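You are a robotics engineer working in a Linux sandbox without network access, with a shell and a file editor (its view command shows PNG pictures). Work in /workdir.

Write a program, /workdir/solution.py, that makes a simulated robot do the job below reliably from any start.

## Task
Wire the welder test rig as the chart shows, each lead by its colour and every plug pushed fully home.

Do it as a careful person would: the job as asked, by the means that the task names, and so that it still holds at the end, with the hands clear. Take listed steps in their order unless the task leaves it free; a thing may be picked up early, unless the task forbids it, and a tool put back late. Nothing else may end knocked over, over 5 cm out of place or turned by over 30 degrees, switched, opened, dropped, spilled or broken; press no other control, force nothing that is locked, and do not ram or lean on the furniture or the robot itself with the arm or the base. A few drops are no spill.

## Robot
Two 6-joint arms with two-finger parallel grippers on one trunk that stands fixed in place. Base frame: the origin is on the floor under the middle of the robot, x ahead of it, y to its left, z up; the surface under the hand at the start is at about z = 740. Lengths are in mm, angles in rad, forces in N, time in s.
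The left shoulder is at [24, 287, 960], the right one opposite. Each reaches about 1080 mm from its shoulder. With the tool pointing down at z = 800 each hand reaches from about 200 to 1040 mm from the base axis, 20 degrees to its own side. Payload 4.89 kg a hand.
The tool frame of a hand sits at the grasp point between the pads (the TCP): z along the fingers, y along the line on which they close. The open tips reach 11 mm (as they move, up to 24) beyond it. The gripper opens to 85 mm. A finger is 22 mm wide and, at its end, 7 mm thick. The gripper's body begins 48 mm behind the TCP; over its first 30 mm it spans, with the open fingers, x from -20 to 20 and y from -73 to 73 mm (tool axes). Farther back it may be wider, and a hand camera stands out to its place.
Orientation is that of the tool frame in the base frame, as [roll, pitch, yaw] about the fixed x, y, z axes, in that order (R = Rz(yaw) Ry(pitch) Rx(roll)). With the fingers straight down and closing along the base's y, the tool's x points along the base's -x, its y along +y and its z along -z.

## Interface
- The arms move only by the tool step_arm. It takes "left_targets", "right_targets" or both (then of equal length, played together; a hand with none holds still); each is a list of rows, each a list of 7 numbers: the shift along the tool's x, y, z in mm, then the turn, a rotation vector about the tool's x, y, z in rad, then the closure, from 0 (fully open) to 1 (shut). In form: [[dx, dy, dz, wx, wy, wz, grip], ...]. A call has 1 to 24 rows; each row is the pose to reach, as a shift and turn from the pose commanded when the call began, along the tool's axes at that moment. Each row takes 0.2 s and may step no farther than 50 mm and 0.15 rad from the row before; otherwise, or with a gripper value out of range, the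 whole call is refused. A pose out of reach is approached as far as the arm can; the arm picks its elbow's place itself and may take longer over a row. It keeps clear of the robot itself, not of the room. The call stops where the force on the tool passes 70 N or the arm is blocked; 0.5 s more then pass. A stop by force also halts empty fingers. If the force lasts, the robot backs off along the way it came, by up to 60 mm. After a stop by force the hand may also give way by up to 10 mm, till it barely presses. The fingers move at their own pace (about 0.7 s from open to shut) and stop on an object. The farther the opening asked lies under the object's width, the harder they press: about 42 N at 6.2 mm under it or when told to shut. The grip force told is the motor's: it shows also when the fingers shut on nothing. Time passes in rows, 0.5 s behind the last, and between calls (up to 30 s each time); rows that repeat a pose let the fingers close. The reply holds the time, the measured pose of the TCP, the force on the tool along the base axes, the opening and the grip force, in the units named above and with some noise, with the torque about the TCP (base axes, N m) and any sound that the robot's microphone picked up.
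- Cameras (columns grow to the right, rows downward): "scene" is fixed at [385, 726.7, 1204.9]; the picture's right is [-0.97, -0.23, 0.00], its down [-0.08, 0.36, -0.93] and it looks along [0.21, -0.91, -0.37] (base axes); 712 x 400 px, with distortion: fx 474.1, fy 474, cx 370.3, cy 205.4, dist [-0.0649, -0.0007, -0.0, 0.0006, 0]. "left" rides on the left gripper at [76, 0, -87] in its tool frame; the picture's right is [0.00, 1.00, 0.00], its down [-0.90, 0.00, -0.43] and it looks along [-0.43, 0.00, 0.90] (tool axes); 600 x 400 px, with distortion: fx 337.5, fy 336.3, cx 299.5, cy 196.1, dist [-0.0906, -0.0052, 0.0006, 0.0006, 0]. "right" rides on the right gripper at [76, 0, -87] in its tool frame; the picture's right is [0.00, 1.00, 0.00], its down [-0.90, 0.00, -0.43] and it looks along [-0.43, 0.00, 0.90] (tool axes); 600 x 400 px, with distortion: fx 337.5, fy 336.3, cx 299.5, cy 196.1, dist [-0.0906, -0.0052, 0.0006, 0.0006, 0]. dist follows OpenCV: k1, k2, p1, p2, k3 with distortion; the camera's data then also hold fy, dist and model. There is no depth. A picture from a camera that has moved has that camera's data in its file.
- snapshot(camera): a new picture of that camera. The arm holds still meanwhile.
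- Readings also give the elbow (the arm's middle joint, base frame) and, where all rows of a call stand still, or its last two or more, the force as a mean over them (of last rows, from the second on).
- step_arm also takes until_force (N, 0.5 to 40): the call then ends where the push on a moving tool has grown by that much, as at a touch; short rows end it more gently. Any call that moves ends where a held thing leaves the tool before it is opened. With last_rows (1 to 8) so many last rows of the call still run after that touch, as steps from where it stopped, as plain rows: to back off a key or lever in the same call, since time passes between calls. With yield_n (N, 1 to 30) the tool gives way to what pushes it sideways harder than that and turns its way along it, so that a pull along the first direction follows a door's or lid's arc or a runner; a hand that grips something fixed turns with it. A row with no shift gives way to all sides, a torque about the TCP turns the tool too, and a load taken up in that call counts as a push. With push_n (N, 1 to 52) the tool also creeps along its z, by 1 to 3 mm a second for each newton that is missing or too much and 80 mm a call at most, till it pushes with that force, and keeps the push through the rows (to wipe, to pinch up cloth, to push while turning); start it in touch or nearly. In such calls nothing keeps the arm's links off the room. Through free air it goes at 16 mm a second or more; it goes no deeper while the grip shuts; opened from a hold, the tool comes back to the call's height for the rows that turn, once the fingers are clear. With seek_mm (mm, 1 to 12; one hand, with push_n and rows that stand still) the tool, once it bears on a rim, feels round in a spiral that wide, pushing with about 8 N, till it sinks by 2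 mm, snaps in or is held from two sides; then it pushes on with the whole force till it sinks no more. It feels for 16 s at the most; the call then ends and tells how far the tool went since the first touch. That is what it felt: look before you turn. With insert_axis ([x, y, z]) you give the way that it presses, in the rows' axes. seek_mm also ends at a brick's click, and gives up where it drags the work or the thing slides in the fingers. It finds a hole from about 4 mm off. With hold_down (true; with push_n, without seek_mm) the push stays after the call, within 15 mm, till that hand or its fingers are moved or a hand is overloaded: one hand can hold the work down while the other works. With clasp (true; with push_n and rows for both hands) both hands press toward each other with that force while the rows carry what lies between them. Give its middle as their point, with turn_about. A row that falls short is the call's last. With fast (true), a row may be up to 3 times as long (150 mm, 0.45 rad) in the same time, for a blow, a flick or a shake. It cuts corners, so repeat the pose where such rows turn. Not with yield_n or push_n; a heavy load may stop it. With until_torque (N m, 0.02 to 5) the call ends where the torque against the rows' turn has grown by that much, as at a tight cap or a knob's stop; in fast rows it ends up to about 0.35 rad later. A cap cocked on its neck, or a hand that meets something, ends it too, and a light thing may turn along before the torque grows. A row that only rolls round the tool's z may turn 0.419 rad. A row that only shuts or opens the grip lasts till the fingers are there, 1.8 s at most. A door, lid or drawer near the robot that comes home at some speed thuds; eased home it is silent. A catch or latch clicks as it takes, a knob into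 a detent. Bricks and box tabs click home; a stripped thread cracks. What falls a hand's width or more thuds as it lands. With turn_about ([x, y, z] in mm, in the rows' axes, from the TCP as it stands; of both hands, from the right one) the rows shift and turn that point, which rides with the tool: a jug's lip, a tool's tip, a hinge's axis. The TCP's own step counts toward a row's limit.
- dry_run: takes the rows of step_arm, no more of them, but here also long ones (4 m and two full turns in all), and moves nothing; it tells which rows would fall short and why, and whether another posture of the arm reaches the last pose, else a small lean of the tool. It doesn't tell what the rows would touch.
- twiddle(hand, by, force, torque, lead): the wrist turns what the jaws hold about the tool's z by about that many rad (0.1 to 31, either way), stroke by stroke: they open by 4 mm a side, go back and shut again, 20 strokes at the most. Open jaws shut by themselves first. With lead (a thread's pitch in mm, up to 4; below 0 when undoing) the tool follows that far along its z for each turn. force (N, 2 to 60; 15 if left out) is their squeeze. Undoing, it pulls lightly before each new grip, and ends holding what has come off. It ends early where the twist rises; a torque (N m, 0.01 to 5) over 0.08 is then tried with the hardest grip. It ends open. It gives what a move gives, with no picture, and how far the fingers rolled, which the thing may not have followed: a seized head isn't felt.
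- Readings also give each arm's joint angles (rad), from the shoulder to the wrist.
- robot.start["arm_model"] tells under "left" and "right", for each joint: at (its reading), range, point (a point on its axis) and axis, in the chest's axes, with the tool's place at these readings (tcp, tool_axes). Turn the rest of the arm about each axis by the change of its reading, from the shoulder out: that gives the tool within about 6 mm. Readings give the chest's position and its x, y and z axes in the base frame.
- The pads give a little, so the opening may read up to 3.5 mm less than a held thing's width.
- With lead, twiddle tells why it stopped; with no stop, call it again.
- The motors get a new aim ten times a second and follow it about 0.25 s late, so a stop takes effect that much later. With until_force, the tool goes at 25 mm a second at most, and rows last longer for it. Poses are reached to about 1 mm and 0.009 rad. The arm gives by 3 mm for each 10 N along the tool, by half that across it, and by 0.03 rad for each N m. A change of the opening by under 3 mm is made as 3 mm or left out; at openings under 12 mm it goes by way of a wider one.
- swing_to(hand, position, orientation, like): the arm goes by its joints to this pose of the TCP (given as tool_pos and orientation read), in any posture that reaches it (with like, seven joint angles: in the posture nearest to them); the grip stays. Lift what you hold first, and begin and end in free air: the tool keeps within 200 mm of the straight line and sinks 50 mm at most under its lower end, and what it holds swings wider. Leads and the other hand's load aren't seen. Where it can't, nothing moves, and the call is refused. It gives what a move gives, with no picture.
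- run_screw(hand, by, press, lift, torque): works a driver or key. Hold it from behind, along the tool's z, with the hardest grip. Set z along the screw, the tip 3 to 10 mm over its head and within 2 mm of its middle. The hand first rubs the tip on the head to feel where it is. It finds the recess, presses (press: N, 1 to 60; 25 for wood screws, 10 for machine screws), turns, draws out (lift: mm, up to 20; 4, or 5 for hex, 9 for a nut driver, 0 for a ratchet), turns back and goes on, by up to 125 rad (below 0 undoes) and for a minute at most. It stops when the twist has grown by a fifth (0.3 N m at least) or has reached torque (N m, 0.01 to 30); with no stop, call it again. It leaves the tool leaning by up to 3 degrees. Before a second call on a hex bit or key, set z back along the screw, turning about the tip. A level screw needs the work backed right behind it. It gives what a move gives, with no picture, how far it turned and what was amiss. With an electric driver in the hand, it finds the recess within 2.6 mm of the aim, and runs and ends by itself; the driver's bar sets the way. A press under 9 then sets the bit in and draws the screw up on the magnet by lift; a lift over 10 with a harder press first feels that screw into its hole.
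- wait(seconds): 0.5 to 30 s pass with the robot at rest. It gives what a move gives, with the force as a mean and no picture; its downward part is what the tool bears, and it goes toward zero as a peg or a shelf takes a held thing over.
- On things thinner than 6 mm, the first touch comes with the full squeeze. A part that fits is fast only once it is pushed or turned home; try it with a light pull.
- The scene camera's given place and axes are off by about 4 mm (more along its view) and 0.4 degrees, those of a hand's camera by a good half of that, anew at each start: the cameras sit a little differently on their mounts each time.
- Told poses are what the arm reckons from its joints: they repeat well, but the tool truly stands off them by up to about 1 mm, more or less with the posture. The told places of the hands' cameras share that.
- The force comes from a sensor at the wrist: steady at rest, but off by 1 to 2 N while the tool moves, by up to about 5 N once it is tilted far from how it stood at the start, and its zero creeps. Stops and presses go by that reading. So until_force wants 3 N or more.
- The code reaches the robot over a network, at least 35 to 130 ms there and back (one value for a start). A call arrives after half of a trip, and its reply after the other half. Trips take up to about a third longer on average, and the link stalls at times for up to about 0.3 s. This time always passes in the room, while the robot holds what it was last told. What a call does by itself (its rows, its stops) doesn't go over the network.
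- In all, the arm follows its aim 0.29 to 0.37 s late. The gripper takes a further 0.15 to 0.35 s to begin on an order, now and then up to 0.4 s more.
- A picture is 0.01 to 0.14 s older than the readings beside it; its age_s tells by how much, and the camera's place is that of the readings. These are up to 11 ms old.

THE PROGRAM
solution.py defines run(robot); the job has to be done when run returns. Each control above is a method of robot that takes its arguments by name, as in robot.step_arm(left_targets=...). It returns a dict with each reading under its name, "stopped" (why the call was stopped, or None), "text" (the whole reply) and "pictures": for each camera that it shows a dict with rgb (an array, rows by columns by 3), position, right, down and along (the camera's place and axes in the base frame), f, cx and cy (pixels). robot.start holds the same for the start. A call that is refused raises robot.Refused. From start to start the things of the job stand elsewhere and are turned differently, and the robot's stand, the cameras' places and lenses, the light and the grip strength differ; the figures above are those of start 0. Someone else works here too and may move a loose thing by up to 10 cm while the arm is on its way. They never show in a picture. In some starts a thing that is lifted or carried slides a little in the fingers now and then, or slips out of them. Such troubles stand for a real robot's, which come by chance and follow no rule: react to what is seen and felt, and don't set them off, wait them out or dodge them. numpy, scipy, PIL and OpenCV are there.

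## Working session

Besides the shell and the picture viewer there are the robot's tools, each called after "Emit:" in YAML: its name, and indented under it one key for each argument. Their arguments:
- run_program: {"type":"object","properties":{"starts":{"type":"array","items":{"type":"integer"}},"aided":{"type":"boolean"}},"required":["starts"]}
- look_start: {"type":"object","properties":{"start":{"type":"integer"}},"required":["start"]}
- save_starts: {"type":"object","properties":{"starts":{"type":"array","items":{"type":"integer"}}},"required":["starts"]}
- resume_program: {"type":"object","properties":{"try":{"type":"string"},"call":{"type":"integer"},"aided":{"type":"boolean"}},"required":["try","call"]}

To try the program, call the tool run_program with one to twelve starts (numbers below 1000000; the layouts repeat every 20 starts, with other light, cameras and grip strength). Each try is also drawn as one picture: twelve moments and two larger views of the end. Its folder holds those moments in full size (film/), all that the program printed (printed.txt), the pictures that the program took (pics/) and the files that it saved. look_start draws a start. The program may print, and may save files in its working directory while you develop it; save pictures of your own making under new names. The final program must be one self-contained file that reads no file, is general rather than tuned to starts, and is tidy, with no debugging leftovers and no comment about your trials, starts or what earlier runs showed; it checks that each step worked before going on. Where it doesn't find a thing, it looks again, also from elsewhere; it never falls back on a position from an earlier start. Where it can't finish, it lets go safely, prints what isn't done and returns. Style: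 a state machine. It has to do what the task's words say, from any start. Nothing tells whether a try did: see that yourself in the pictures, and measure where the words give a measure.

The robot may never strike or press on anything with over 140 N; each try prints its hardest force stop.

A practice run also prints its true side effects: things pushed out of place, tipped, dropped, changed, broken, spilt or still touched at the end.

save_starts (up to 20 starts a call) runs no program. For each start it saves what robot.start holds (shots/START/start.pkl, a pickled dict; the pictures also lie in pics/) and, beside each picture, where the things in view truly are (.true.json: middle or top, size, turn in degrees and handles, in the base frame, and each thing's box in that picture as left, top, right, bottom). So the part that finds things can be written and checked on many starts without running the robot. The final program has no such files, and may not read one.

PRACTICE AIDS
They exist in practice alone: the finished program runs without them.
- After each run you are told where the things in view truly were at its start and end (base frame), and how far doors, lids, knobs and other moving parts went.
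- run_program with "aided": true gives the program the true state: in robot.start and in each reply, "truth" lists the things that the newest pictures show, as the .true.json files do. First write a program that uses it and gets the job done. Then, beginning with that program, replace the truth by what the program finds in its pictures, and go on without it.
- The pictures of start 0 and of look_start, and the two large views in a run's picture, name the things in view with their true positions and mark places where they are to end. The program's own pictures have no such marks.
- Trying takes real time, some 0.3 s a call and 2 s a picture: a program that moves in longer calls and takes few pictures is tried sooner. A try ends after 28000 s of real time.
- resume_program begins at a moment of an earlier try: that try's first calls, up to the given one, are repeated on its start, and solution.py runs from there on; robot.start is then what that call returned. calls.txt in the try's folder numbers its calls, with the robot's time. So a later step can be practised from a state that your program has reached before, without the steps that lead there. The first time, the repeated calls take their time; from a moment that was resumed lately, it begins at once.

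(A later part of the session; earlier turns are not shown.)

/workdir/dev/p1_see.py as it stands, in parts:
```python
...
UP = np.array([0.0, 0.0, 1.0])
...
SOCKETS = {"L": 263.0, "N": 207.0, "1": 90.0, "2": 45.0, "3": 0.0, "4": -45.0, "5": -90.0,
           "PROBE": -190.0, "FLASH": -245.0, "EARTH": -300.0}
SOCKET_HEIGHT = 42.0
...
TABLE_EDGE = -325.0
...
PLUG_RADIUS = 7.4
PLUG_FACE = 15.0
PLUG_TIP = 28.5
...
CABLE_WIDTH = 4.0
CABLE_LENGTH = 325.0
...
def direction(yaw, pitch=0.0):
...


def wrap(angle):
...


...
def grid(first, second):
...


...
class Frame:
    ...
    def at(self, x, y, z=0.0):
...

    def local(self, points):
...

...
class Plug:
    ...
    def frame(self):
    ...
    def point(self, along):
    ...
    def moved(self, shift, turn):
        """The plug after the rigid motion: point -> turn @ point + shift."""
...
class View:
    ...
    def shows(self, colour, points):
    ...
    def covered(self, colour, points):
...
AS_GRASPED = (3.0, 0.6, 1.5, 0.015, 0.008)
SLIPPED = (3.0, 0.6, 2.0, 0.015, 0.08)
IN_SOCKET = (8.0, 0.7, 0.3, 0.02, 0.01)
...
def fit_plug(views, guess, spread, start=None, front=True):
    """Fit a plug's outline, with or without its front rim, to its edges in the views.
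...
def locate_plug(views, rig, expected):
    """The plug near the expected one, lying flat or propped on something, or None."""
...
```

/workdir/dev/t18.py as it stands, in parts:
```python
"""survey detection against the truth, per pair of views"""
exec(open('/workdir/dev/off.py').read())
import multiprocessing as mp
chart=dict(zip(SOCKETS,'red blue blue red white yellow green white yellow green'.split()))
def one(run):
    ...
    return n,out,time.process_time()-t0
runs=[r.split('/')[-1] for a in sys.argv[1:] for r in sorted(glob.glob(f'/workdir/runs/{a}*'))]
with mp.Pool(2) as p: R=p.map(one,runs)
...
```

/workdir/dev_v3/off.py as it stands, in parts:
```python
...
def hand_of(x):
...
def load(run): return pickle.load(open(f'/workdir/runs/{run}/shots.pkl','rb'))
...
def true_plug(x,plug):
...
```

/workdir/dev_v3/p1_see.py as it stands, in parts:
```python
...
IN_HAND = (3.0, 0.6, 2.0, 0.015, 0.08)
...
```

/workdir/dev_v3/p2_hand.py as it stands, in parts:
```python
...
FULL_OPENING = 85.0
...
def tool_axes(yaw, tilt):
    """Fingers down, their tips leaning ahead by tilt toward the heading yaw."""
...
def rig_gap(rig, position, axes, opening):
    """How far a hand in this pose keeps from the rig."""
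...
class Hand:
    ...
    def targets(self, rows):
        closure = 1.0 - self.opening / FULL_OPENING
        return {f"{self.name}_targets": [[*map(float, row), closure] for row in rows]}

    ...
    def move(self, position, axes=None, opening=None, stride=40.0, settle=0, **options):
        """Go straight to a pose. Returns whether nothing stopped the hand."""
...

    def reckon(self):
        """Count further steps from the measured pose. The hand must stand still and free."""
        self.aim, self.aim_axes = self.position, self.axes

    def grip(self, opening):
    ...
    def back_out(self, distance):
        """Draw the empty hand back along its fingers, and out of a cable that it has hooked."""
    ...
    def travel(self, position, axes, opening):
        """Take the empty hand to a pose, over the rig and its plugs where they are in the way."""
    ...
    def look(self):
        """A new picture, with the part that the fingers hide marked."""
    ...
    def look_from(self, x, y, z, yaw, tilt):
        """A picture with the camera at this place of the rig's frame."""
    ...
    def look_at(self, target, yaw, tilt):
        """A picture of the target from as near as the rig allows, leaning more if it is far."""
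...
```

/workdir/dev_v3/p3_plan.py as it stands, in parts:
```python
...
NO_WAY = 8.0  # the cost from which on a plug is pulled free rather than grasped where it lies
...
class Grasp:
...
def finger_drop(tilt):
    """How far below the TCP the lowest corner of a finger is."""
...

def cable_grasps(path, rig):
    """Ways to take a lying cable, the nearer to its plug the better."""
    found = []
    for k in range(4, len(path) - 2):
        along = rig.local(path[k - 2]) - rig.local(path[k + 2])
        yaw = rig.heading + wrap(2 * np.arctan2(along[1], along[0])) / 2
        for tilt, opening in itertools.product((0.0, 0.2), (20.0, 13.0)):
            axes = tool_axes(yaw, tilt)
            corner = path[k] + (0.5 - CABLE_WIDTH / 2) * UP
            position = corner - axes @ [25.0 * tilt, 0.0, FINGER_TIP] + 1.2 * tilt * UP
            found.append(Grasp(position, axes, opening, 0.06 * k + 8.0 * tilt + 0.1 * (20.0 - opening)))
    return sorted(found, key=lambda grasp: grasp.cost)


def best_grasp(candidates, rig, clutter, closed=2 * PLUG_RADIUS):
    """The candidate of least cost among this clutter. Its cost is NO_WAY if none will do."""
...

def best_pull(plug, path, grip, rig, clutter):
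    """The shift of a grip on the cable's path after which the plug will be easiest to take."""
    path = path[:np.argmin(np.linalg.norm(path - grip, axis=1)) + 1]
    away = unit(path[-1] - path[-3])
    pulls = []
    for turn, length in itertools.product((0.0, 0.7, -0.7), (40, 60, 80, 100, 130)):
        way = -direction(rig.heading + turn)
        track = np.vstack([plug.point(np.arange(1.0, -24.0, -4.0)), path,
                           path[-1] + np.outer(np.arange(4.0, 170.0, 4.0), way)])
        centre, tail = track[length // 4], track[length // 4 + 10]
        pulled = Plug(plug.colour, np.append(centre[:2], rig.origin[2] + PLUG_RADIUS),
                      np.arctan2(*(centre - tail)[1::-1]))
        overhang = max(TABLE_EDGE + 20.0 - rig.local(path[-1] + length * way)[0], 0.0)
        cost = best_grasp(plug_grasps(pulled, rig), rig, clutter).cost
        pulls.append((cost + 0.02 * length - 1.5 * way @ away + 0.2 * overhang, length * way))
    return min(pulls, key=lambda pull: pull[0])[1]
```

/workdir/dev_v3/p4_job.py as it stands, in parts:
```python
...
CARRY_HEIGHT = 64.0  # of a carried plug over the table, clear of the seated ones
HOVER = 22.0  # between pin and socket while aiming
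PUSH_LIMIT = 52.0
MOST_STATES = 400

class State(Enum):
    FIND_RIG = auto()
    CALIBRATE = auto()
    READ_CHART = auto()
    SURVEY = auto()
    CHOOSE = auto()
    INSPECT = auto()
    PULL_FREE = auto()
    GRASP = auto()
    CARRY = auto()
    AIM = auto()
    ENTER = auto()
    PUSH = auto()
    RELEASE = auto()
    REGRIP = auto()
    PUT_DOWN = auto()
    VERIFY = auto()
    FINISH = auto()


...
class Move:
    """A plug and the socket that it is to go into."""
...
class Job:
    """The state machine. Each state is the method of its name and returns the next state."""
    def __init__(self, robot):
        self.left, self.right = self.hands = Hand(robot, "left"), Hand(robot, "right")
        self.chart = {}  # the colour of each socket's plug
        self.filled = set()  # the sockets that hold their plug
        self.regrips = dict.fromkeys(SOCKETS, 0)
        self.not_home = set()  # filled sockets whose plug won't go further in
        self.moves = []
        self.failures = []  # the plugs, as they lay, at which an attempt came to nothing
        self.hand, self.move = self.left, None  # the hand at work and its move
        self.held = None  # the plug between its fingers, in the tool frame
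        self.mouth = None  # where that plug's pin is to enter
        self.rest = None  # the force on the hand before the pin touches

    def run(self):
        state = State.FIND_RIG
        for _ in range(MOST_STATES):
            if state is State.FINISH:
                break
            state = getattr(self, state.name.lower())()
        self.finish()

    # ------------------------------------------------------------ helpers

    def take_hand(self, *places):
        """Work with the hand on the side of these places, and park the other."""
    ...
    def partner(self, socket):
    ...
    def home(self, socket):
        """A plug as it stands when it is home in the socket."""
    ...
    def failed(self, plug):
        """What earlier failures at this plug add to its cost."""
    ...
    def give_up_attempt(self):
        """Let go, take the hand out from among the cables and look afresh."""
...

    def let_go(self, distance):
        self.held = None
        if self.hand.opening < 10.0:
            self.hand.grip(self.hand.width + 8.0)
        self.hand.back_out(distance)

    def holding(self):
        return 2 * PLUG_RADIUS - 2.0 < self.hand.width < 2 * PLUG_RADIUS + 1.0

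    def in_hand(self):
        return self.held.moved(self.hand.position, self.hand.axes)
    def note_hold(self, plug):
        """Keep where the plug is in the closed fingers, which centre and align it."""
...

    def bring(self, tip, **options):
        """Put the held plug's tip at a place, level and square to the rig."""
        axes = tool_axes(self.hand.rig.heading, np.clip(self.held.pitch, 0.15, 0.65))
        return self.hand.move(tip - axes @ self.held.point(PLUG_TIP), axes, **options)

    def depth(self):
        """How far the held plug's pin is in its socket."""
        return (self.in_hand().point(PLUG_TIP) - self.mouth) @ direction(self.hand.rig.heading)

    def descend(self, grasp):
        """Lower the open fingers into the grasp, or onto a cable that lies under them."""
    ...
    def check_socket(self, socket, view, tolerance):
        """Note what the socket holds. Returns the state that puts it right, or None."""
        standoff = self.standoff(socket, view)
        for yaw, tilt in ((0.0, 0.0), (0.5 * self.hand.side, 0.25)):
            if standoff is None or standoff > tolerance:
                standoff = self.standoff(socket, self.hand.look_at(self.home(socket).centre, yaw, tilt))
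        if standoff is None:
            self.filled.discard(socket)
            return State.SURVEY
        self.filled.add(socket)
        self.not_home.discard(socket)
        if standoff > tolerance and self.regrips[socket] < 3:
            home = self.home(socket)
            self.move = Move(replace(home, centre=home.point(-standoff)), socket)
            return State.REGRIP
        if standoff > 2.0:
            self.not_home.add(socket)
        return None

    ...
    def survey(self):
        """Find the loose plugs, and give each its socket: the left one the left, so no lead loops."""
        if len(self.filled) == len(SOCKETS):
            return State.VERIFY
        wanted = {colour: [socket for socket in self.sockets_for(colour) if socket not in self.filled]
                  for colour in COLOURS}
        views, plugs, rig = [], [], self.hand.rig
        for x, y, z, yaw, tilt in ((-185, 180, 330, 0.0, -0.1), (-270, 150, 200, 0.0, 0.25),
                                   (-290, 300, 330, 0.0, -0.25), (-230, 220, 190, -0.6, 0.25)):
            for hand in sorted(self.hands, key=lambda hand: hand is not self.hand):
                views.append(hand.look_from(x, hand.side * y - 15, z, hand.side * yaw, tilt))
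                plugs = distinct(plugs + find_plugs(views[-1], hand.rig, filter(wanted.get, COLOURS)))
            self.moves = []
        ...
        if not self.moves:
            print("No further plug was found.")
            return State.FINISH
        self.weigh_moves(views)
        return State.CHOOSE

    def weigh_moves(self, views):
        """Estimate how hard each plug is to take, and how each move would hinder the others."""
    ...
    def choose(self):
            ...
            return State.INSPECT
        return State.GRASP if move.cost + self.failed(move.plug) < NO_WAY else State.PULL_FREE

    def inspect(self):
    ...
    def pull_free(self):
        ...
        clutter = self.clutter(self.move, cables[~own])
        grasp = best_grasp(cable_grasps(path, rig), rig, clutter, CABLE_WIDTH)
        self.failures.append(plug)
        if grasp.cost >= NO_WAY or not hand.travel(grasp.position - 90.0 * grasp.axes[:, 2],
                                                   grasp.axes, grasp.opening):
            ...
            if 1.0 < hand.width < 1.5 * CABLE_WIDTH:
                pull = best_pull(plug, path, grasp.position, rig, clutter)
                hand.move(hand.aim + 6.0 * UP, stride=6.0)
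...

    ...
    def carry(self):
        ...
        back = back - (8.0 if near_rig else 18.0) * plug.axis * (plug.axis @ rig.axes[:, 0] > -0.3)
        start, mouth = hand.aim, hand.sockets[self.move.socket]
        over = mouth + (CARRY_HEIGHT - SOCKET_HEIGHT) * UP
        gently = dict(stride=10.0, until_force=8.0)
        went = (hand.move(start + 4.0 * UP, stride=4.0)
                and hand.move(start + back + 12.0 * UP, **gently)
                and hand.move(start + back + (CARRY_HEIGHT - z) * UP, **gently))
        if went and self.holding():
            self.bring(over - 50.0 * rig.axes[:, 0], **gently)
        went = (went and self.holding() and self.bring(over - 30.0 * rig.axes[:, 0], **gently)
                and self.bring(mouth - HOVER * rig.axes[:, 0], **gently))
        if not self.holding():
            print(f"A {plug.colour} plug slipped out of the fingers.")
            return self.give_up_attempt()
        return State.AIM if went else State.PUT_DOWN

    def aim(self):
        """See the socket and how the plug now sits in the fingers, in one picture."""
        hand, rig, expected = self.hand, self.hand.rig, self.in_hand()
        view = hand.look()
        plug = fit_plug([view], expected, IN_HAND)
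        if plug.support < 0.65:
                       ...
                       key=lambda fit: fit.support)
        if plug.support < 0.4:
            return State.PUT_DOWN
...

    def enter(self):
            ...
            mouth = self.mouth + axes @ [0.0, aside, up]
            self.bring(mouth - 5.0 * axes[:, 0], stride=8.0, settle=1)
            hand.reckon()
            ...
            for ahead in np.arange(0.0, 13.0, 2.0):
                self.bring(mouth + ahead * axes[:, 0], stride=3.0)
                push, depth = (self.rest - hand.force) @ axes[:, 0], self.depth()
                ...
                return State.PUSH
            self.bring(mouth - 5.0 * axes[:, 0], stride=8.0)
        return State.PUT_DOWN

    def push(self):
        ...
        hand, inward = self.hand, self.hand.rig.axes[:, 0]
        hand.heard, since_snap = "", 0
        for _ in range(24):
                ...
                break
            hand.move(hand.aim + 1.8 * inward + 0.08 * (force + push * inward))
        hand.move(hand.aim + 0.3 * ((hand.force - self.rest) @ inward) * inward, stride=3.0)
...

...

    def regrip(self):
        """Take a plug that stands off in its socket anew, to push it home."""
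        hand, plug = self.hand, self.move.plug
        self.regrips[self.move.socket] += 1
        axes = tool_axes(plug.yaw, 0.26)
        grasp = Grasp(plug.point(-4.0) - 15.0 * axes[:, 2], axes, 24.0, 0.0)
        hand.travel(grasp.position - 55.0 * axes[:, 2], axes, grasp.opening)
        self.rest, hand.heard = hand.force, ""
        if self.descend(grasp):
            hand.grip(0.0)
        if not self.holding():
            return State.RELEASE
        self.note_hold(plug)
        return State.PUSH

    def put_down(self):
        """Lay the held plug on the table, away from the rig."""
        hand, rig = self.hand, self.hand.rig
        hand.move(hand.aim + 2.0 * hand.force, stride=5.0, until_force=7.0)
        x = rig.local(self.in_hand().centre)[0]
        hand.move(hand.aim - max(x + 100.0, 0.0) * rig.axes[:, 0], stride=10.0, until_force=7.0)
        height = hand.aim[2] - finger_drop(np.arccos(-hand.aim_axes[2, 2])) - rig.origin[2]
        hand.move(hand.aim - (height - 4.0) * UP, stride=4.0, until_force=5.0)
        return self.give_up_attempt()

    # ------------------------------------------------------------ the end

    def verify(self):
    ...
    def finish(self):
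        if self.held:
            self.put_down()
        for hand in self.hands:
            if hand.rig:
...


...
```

```bash
cd /workdir; python - <<'E'
def rep(a,b):
    global s
    assert s.count(a)==1,(s.count(a),a)
    s=s.replace(a,b)
def between(a,b,new):
    global s
    i=s.index(a); j=s.index(b,i); s=s[:i]+new+s[j:]
p='/workdir/dev/p2_hand.py'; s=open(p).read()
rep("closure = 1.0 - self.opening / FULL_OPENING","closure = max(1.0 - self.opening / FULL_OPENING, 0.0)")
rep('''    def reckon(self):''','''    def tow(self, position, axes):
        """Go to a pose with a lead in tow, unless it pulls back hard. Returns whether it got there."""
        for _ in range(3):
            if self.move(position, axes, stride=10.0, until_force=8.0):
                return True
            if np.linalg.norm(self.force) > 9.0:
                break
        return False

    def reckon(self):''')
open(p,'w').write(s)

p='/workdir/dev/p3_plan.py'; s=open(p).read()
rep('''def cable_grasps(path, rig):
    """Ways to take a lying cable, the nearer to its plug the better."""
''','''def cable_grasps(path, under, rig):
    """Ways to take a lying cable, best near its plug but beyond where it runs under others."""
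''')
rep('''            found.append(Grasp(position, axes, opening, 0.06 * k + 8.0 * tilt + 0.1 * (20.0 - opening)))
''','''            cost = 0.06 * k + 2.0 * (k < under) + 8.0 * tilt + 0.1 * (20.0 - opening)
            found.append(Grasp(position, axes, opening, cost))
''')
rep('''def best_pull(plug, path, grip, rig, clutter):
    """The shift of a grip on the cable's path after which the plug will be easiest to take."""
''','''def find_bend(view, rig, colour, anchor):
    """The point of a lead, within its length of the anchor, that lies farthest from the rig."""
    spots = grid(np.arange(TABLE_EDGE + 40.0, -40.0), np.arange(-500.0, 450.0))
    table = rig.at(spots[..., 0], spots[..., 1], CABLE_WIDTH / 2)
    mask = view.shows(colour, table)
    share = cv2.blur(mask, (45, 45))
    points = table[(mask > 0.7) & (share > 0.05) & (share < 0.3)
                   & (np.linalg.norm(table - anchor, axis=-1) < CABLE_LENGTH)]
    return points[0] if len(points) else None


def best_pull(plug, path, grip, least, rig, clutter):
    """The shift of a grip on the cable's path after which the plug will be easiest to take."""
''')
rep('''(40, 60, 80, 100, 130)):''','''(40, 60, 80, 100, 130, 160)):''')
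rep('''np.arange(4.0, 170.0, 4.0), way)])''','''np.arange(4.0, 200.0, 4.0), way)])''')
rep('''        pulls.append((cost + 0.02 * length - 1.5 * way @ away + 0.2 * overhang, length * way))
''','''        cost += 0.02 * length + 0.1 * max(least - length, 0.0) - 1.5 * way @ away + 0.2 * overhang
        pulls.append((cost, length * way))
''')
open(p,'w').write(s)

p='/workdir/dev/p4_job.py'; s=open(p).read()
rep('''MOST_STATES = 400''','''MOST_STATES = 500''')
rep('''    SURVEY = auto()
''','''    SURVEY = auto()
    SEARCH = auto()
''')
rep('''        self.left, self.right = self.hands =''','''        self.robot = robot
        self.left, self.right = self.hands =''')
rep('''        self.hand, self.move = self.left, None''','''        self.snagged = set()  # the colours of leads that caught on another while carried
        self.searches = 0
        self.hand, self.move = self.left, None''')
rep('''        self.mouth = None  # where''','''        self.trail = []  # the poses through which that plug was carried
        self.mouth = None  # where''')
rep('''            state = getattr(self, state.name.lower())()
''','''            try:
                state = getattr(self, state.name.lower())()
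            except self.robot.Refused as refusal:
                print("The robot refused a call:", refusal)
                break
''')
between('''    def let_go(self''','''    def holding(''','''    def let_go(self, distance):
        """Open the fingers, wide where there is room, so no cable stays wedged, and draw back."""
        hand, self.held = self.hand, None
        if hand.rig.local(hand.position)[0] < -95.0:
            hand.grip(45.0)
        elif hand.opening < 10.0:
            hand.grip(hand.width + 8.0)
        hand.back_out(distance)

''')
between('''    def bring(self''','''    def depth(''','''    def pose_for(self, tip):
        """The hand's pose that puts the held plug's tip at a place, level and square to the rig."""
        axes = tool_axes(self.hand.rig.heading, np.clip(self.held.pitch, 0.15, 0.65))
        return tip - axes @ self.held.point(PLUG_TIP), axes

''')
rep('''            print("No further plug was found.")
            return State.FINISH
        self.weigh_moves(views)
        return State.CHOOSE
''','''            return State.SEARCH
        self.weigh_moves(views)
        return State.CHOOSE

    def search(self):
        """Look for a missing plug in its socket, or else draw its lead out to bring it to light."""
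        self.searches += 1
        if self.searches > 8:
            print("No further plug was found.")
            return State.FINISH
        empty = [socket for socket in SOCKETS if socket not in self.filled]
        socket = empty[self.searches % len(empty)]
        plug, other = self.home(socket), self.home(self.partner(socket))
        self.take_hand(plug.centre, other.centre)
        hand, rig = self.hand, self.hand.rig
        remedy = self.check_socket(socket, hand.look_at(plug.centre, 0.0, 0.1), 2.0)
        if remedy is not State.SURVEY:
            return remedy or State.SURVEY
        view = hand.look_from(-200.0, rig.local(plug.centre + other.centre)[1] * 0 + (SOCKETS[socket] + SOCKETS[self.partner(socket)]) / 2, 330.0, 0.0, -0.15)
        bend = find_bend(view, rig, plug.colour, other.centre)
        if bend is None:
            return State.SURVEY
        yaw = rig.heading + np.copysign(np.pi / 2, (other.centre - bend) @ rig.axes[:, 1])
        self.move = Move(Plug(plug.colour, bend + 27.0 * direction(yaw), yaw), socket)
        return State.PULL_FREE
''')
rep('''        view = hand.look_from(-200.0, rig.local(plug.centre + other.centre)[1] * 0 + (SOCKETS[socket] + SOCKETS[self.partner(socket)]) / 2, 330.0, 0.0, -0.15)
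''','''        middle = rig.local((plug.centre + other.centre) / 2)[1]
        view = hand.look_from(-200.0, middle, 330.0, 0.0, -0.15)
''')
rep('''        return State.GRASP if move.cost + self.failed(move.plug) < NO_WAY else State.PULL_FREE
''','''        if move.cost + self.failed(move.plug) >= NO_WAY or move.plug.colour in self.snagged:
            return State.PULL_FREE
        return State.GRASP
''')
rep('''        grasp = best_grasp(cable_grasps(path, rig), rig, clutter, CABLE_WIDTH)
        self.failures.append(plug)
''','''        under = np.flatnonzero(views[0].covered(plug.colour, path) > 0.9).max(initial=0)
        grasp = best_grasp(cable_grasps(path, under, rig), rig, clutter, CABLE_WIDTH)
        least = 4.0 * under + 60.0 if plug.colour in self.snagged else 0.0
        self.snagged.discard(plug.colour)
        self.failures.append(plug)
''')
rep('''best_pull(plug, path, grasp.position, rig, clutter)''','''best_pull(plug, path, grasp.position, least, rig, clutter)''')
between('''        start, mouth = hand.aim''','''    def aim(self)''','''        start, mouth = hand.aim, hand.sockets[self.move.socket]
        over = mouth + (CARRY_HEIGHT - SOCKET_HEIGHT) * UP
        hand.move(start + 4.0 * UP, stride=4.0)
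        self.trail = []
        for pose in ((start + back + 12.0 * UP, hand.aim_axes),
                     (start + back + (CARRY_HEIGHT - z) * UP, hand.aim_axes),
                     self.pose_for(over - 50.0 * rig.axes[:, 0]),
                     self.pose_for(over - 30.0 * rig.axes[:, 0]),
                     self.pose_for(mouth - HOVER * rig.axes[:, 0])):
            went = hand.tow(*pose)
            if not self.holding():
                print(f"A {plug.colour} plug slipped out of the fingers.")
                return self.give_up_attempt()
            if not went:
                self.snagged.add(plug.colour)
                return State.PUT_DOWN
            self.trail.append(pose)
        return State.AIM

''')
between('''        plug = fit_plug([view], expected, IN_HAND)''','''        if plug.support < 0.4:''','''        plug = fit_plug([view], expected, AS_GRASPED)
        starts = [replace(expected, centre=expected.frame.at(ahead, 0.0, up), pitch=pitch)
                  for ahead, up, pitch in itertools.product((-5, 0, 5), (-3, 0), (-0.3, 0.0, 0.3))]
        slipped = max((fit_plug([view], start, SLIPPED) for start in starts),
                      key=lambda fit: fit.support)
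        if slipped.support > plug.support + 0.2:
            plug = slipped
''')
rep('''            self.bring(mouth - 5.0 * axes[:, 0], stride=8.0, settle=1)''','''            before = self.pose_for(mouth - 5.0 * axes[:, 0])
            hand.move(*before, stride=8.0, settle=1)''')
rep('''self.bring(mouth + ahead * axes[:, 0], stride=3.0)''','''hand.move(*self.pose_for(mouth + ahead * axes[:, 0]), stride=3.0)''')
rep('''            self.bring(mouth - 5.0 * axes[:, 0], stride=8.0)
''','''            hand.move(*before, stride=8.0)
''')
between('''        hand.heard, since_snap = "", 0''','''            hand.move(hand.aim + 1.8''','''        hand.heard, since_snap, width = "", 0, hand.width
        for _ in range(24):
            force = hand.force - self.rest
            push = -force @ inward
            since_snap += "snap" in hand.heard
            sliding = hand.width < width - 1.0 or self.depth() > PLUG_TIP - PLUG_FACE + 4.0
            if (since_snap > 2 or push > PUSH_LIMIT or (sliding and not since_snap)
                    or rig_gap(hand.rig, hand.position, hand.axes, hand.width) < -0.5):
                break
''')
between('''    def regrip(self)''','''    # ------------------------------------------------------------ the end''','''    def regrip(self):
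        """Take a plug that stands off in its socket anew: by its barrel, or else from behind it."""
        hand, plug, socket = self.hand, self.move.plug, self.move.socket
        self.regrips[socket] += 1
        along, tilt, opening = (-30.5, 0.1, 20.0) if self.regrips[socket] % 2 == 0 else (-4.0, 0.26, 24.0)
        axes = tool_axes(plug.yaw, tilt)
        grasp = Grasp(plug.point(along) - 15.0 * axes[:, 2], axes, opening, 0.0)
        there = hand.travel(grasp.position - 55.0 * axes[:, 2], axes, opening)
        self.rest, self.mouth, hand.heard = hand.force, hand.sockets[socket], ""
        if there and self.descend(grasp):
            hand.grip(0.0)
        if not 1.2 * CABLE_WIDTH < hand.width < 2 * PLUG_RADIUS + 1.0:
            return State.RELEASE
        self.note_hold(plug)
        return State.PUSH

    def put_down(self):
        """Take the held plug back the way it came and lay it on the table."""
        hand = self.hand
        hand.move(hand.aim + 2.0 * hand.force, stride=5.0, until_force=7.0)
        while self.trail and hand.tow(*self.trail.pop()):
            pass
        height = hand.aim[2] - finger_drop(np.arccos(-hand.aim_axes[2, 2])) - hand.rig.origin[2]
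        hand.move(hand.aim - (height - 4.0) * UP, stride=4.0, until_force=5.0)
        return self.give_up_attempt()

''')
rep('''self.regrips[socket] < 3:''','''self.regrips[socket] < 4:''')
rep('''        if self.held:
            self.put_down()
''','''        if self.held:
            self.put_down()
''')
open(p,'w').write(s)
E
grep -n "bring\|IN_HAND" dev/p?_*.py; cat > dev/t19.py <<'E'
"""regression of inspect / aim / standoff fits on saved shots"""
exec(open('/workdir/dev/off.py').read())
import multiprocessing as mp
chart=dict(zip(SOCKETS,'red blue blue red white yellow green white yellow green'.split()))
def aimfit(view,expected):
    plug = fit_plug([view], expected, AS_GRASPED)
    starts = [replace(expected, centre=expected.frame.at(ahead, 0.0, up), pitch=pitch) for ahead, up, pitch in itertools.product((-5, 0, 5), (-3, 0), (-0.3, 0.0, 0.3))]
    return plug,max((fit_plug([view], start, SLIPPED) for start in starts),key=lambda fit: fit.support)
def one(run):
    S=load(run); A=[];B=[];C=[];D=[]; rng=np.random.default_rng(0)
    for i,x in enumerate(S):
        if x['state']=='aim':
            h=hand_of(x); v=h.look(); e=Plug(*x['held']).moved(h.position,h.axes); a,b=aimfit(v,e); A.append((a.support,b.support-a.support))
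            dp=rng.choice([-0.2,0.2,0,0]); sh=np.array([rng.uniform(-4,4),0,rng.uniform(0,4)])
            # pretend that the plug had been expected elsewhere: turn the scene instead of the plug
            e2=replace(e,centre=e.centre+sh,pitch=e.pitch+dp)
            p1=fit_plug([v],e2,AS_GRASPED)
            starts=[replace(e2,centre=e2.frame.at(ah,0.0,up),pitch=e2.pitch+pi) for ah,up,pi in itertools.product((-5,0,5),(-3,0),(-0.3,0,0.3))]
            p2=max((fit_plug([v],st,SLIPPED) for st in starts),key=lambda f:f.support)
            er=lambda p:(p.point(PLUG_TIP)-a.point(PLUG_TIP))[2]
            D.append((abs(dp),p1.support,p2.support-p1.support,er(p1),er(p2),np.degrees(p1.pitch),np.degrees(p2.pitch)))
        if x['state']=='release' and S[i-1]['state']=='aim':
            j=Job.__new__(Job); j.hand=hand_of(x); j.chart=chart; home=j.home(x['socket']); v=j.hand.look()
            f=max([fit_plug([v],home,IN_SOCKET,replace(home,centre=home.point(-o)),front=False) for o in (0,5,10)],key=lambda f:f.support)
            B.append((f.support,(home.centre-f.centre)@home.axis))
        if x['state']=='inspect' and S[i-1]['state']!='inspect':
            hs=[hand_of(y) for y in S[i:i+3]]; p=locate_plug([h.look() for h in hs],hs[0].rig,Plug(*x['plug']))
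            t=p and true_plug(x,p)
            if t: C.append((*(p.point(0.75)-t['centre']),np.degrees(wrap(p.yaw-np.radians(t['yaw']+90))),p.support))
            elif not p: print('lost',run,i)
    return A,B,C,D
runs=[r.split('/')[-1] for a in sys.argv[1:] for r in sorted(glob.glob(f'/workdir/runs/{a}*'))]
with mp.Pool(2) as p: R=p.map(one,runs)
np.set_printoptions(precision=2)
for k,n in enumerate(('aim support, gain','standoff support, mm','inspect xyz yaw support')):
    A=np.array(sum((r[k] for r in R),[])); print(n,len(A)); print(np.percentile(A,[0,2,10,50,90,98,100],axis=0).T)
D=np.array(sum((r[3] for r in R),[]))
for dp in (0,0.2): print('false expectation',dp); print(np.percentile(D[D[:,0]==dp][:,1:],[2,10,25,50,75,90,98],axis=0).T)
E
OMP_NUM_THREADS=1 python dev/t19.py 011
```

```text
dev/p4_job.py:258:        """Look for a missing plug in its socket, or else draw its lead out to bring it to light."""
dev/p4_job.py:387:        """Draw the plug back from under what is near it, lift it and bring it before its socket."""
aim support, gain 120
[[ 0.52  0.6   0.71  0.81  0.88  0.93  0.96]
 [-0.03  0.    0.    0.05  0.11  0.16  0.28]]
standoff support, mm 120
[[ 0.89  0.9   0.92  1.    1.    1.    1.  ]
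 [-1.89 -1.1  -0.82 -0.36  0.33  2.94  8.83]]
inspect xyz yaw support 135
[[-1.48 -1.22 -0.97 -0.46  0.15  0.66  0.93]
 [-1.62 -1.48 -1.06  0.19  1.38  1.97  2.17]
 [-2.06 -1.72 -0.78  0.04  1.26  1.63  1.84]
 [-9.73 -1.07 -0.63 -0.09  0.38  0.66  0.75]
 [ 0.54  0.74  0.83  0.93  0.98  1.    1.  ]]
false expectation 0
[[ 0.62  0.72  0.8   0.83  0.85  0.88  0.92]
 [-0.02  0.    0.01  0.04  0.07  0.11  0.14]
 [ 0.11  0.13  0.21  0.53  0.72  0.81  0.85]
 [-0.75 -0.41 -0.23  0.15  0.37  0.64  1.14]
 [-0.53 -0.46 -0.36 -0.16  0.05  0.19  0.3 ]
 [-6.4  -4.42 -1.69  0.47  2.16  4.73  8.24]]
false expectation 0.2
[[  0.49   0.54   0.58   0.64   0.8    0.87   0.9 ]
 [ -0.03   0.     0.08   0.2    0.26   0.32   0.37]
 [ -1.58   0.57   0.97   1.18   1.39   2.02   5.46]
 [ -2.43  -0.54  -0.15   0.23   0.51   0.78   1.49]
 [-11.22 -11.07 -10.96   0.1   11.    11.15  11.22]
 [-11.02  -5.41  -2.79  -1.25   2.31   5.29  10.84]]
```

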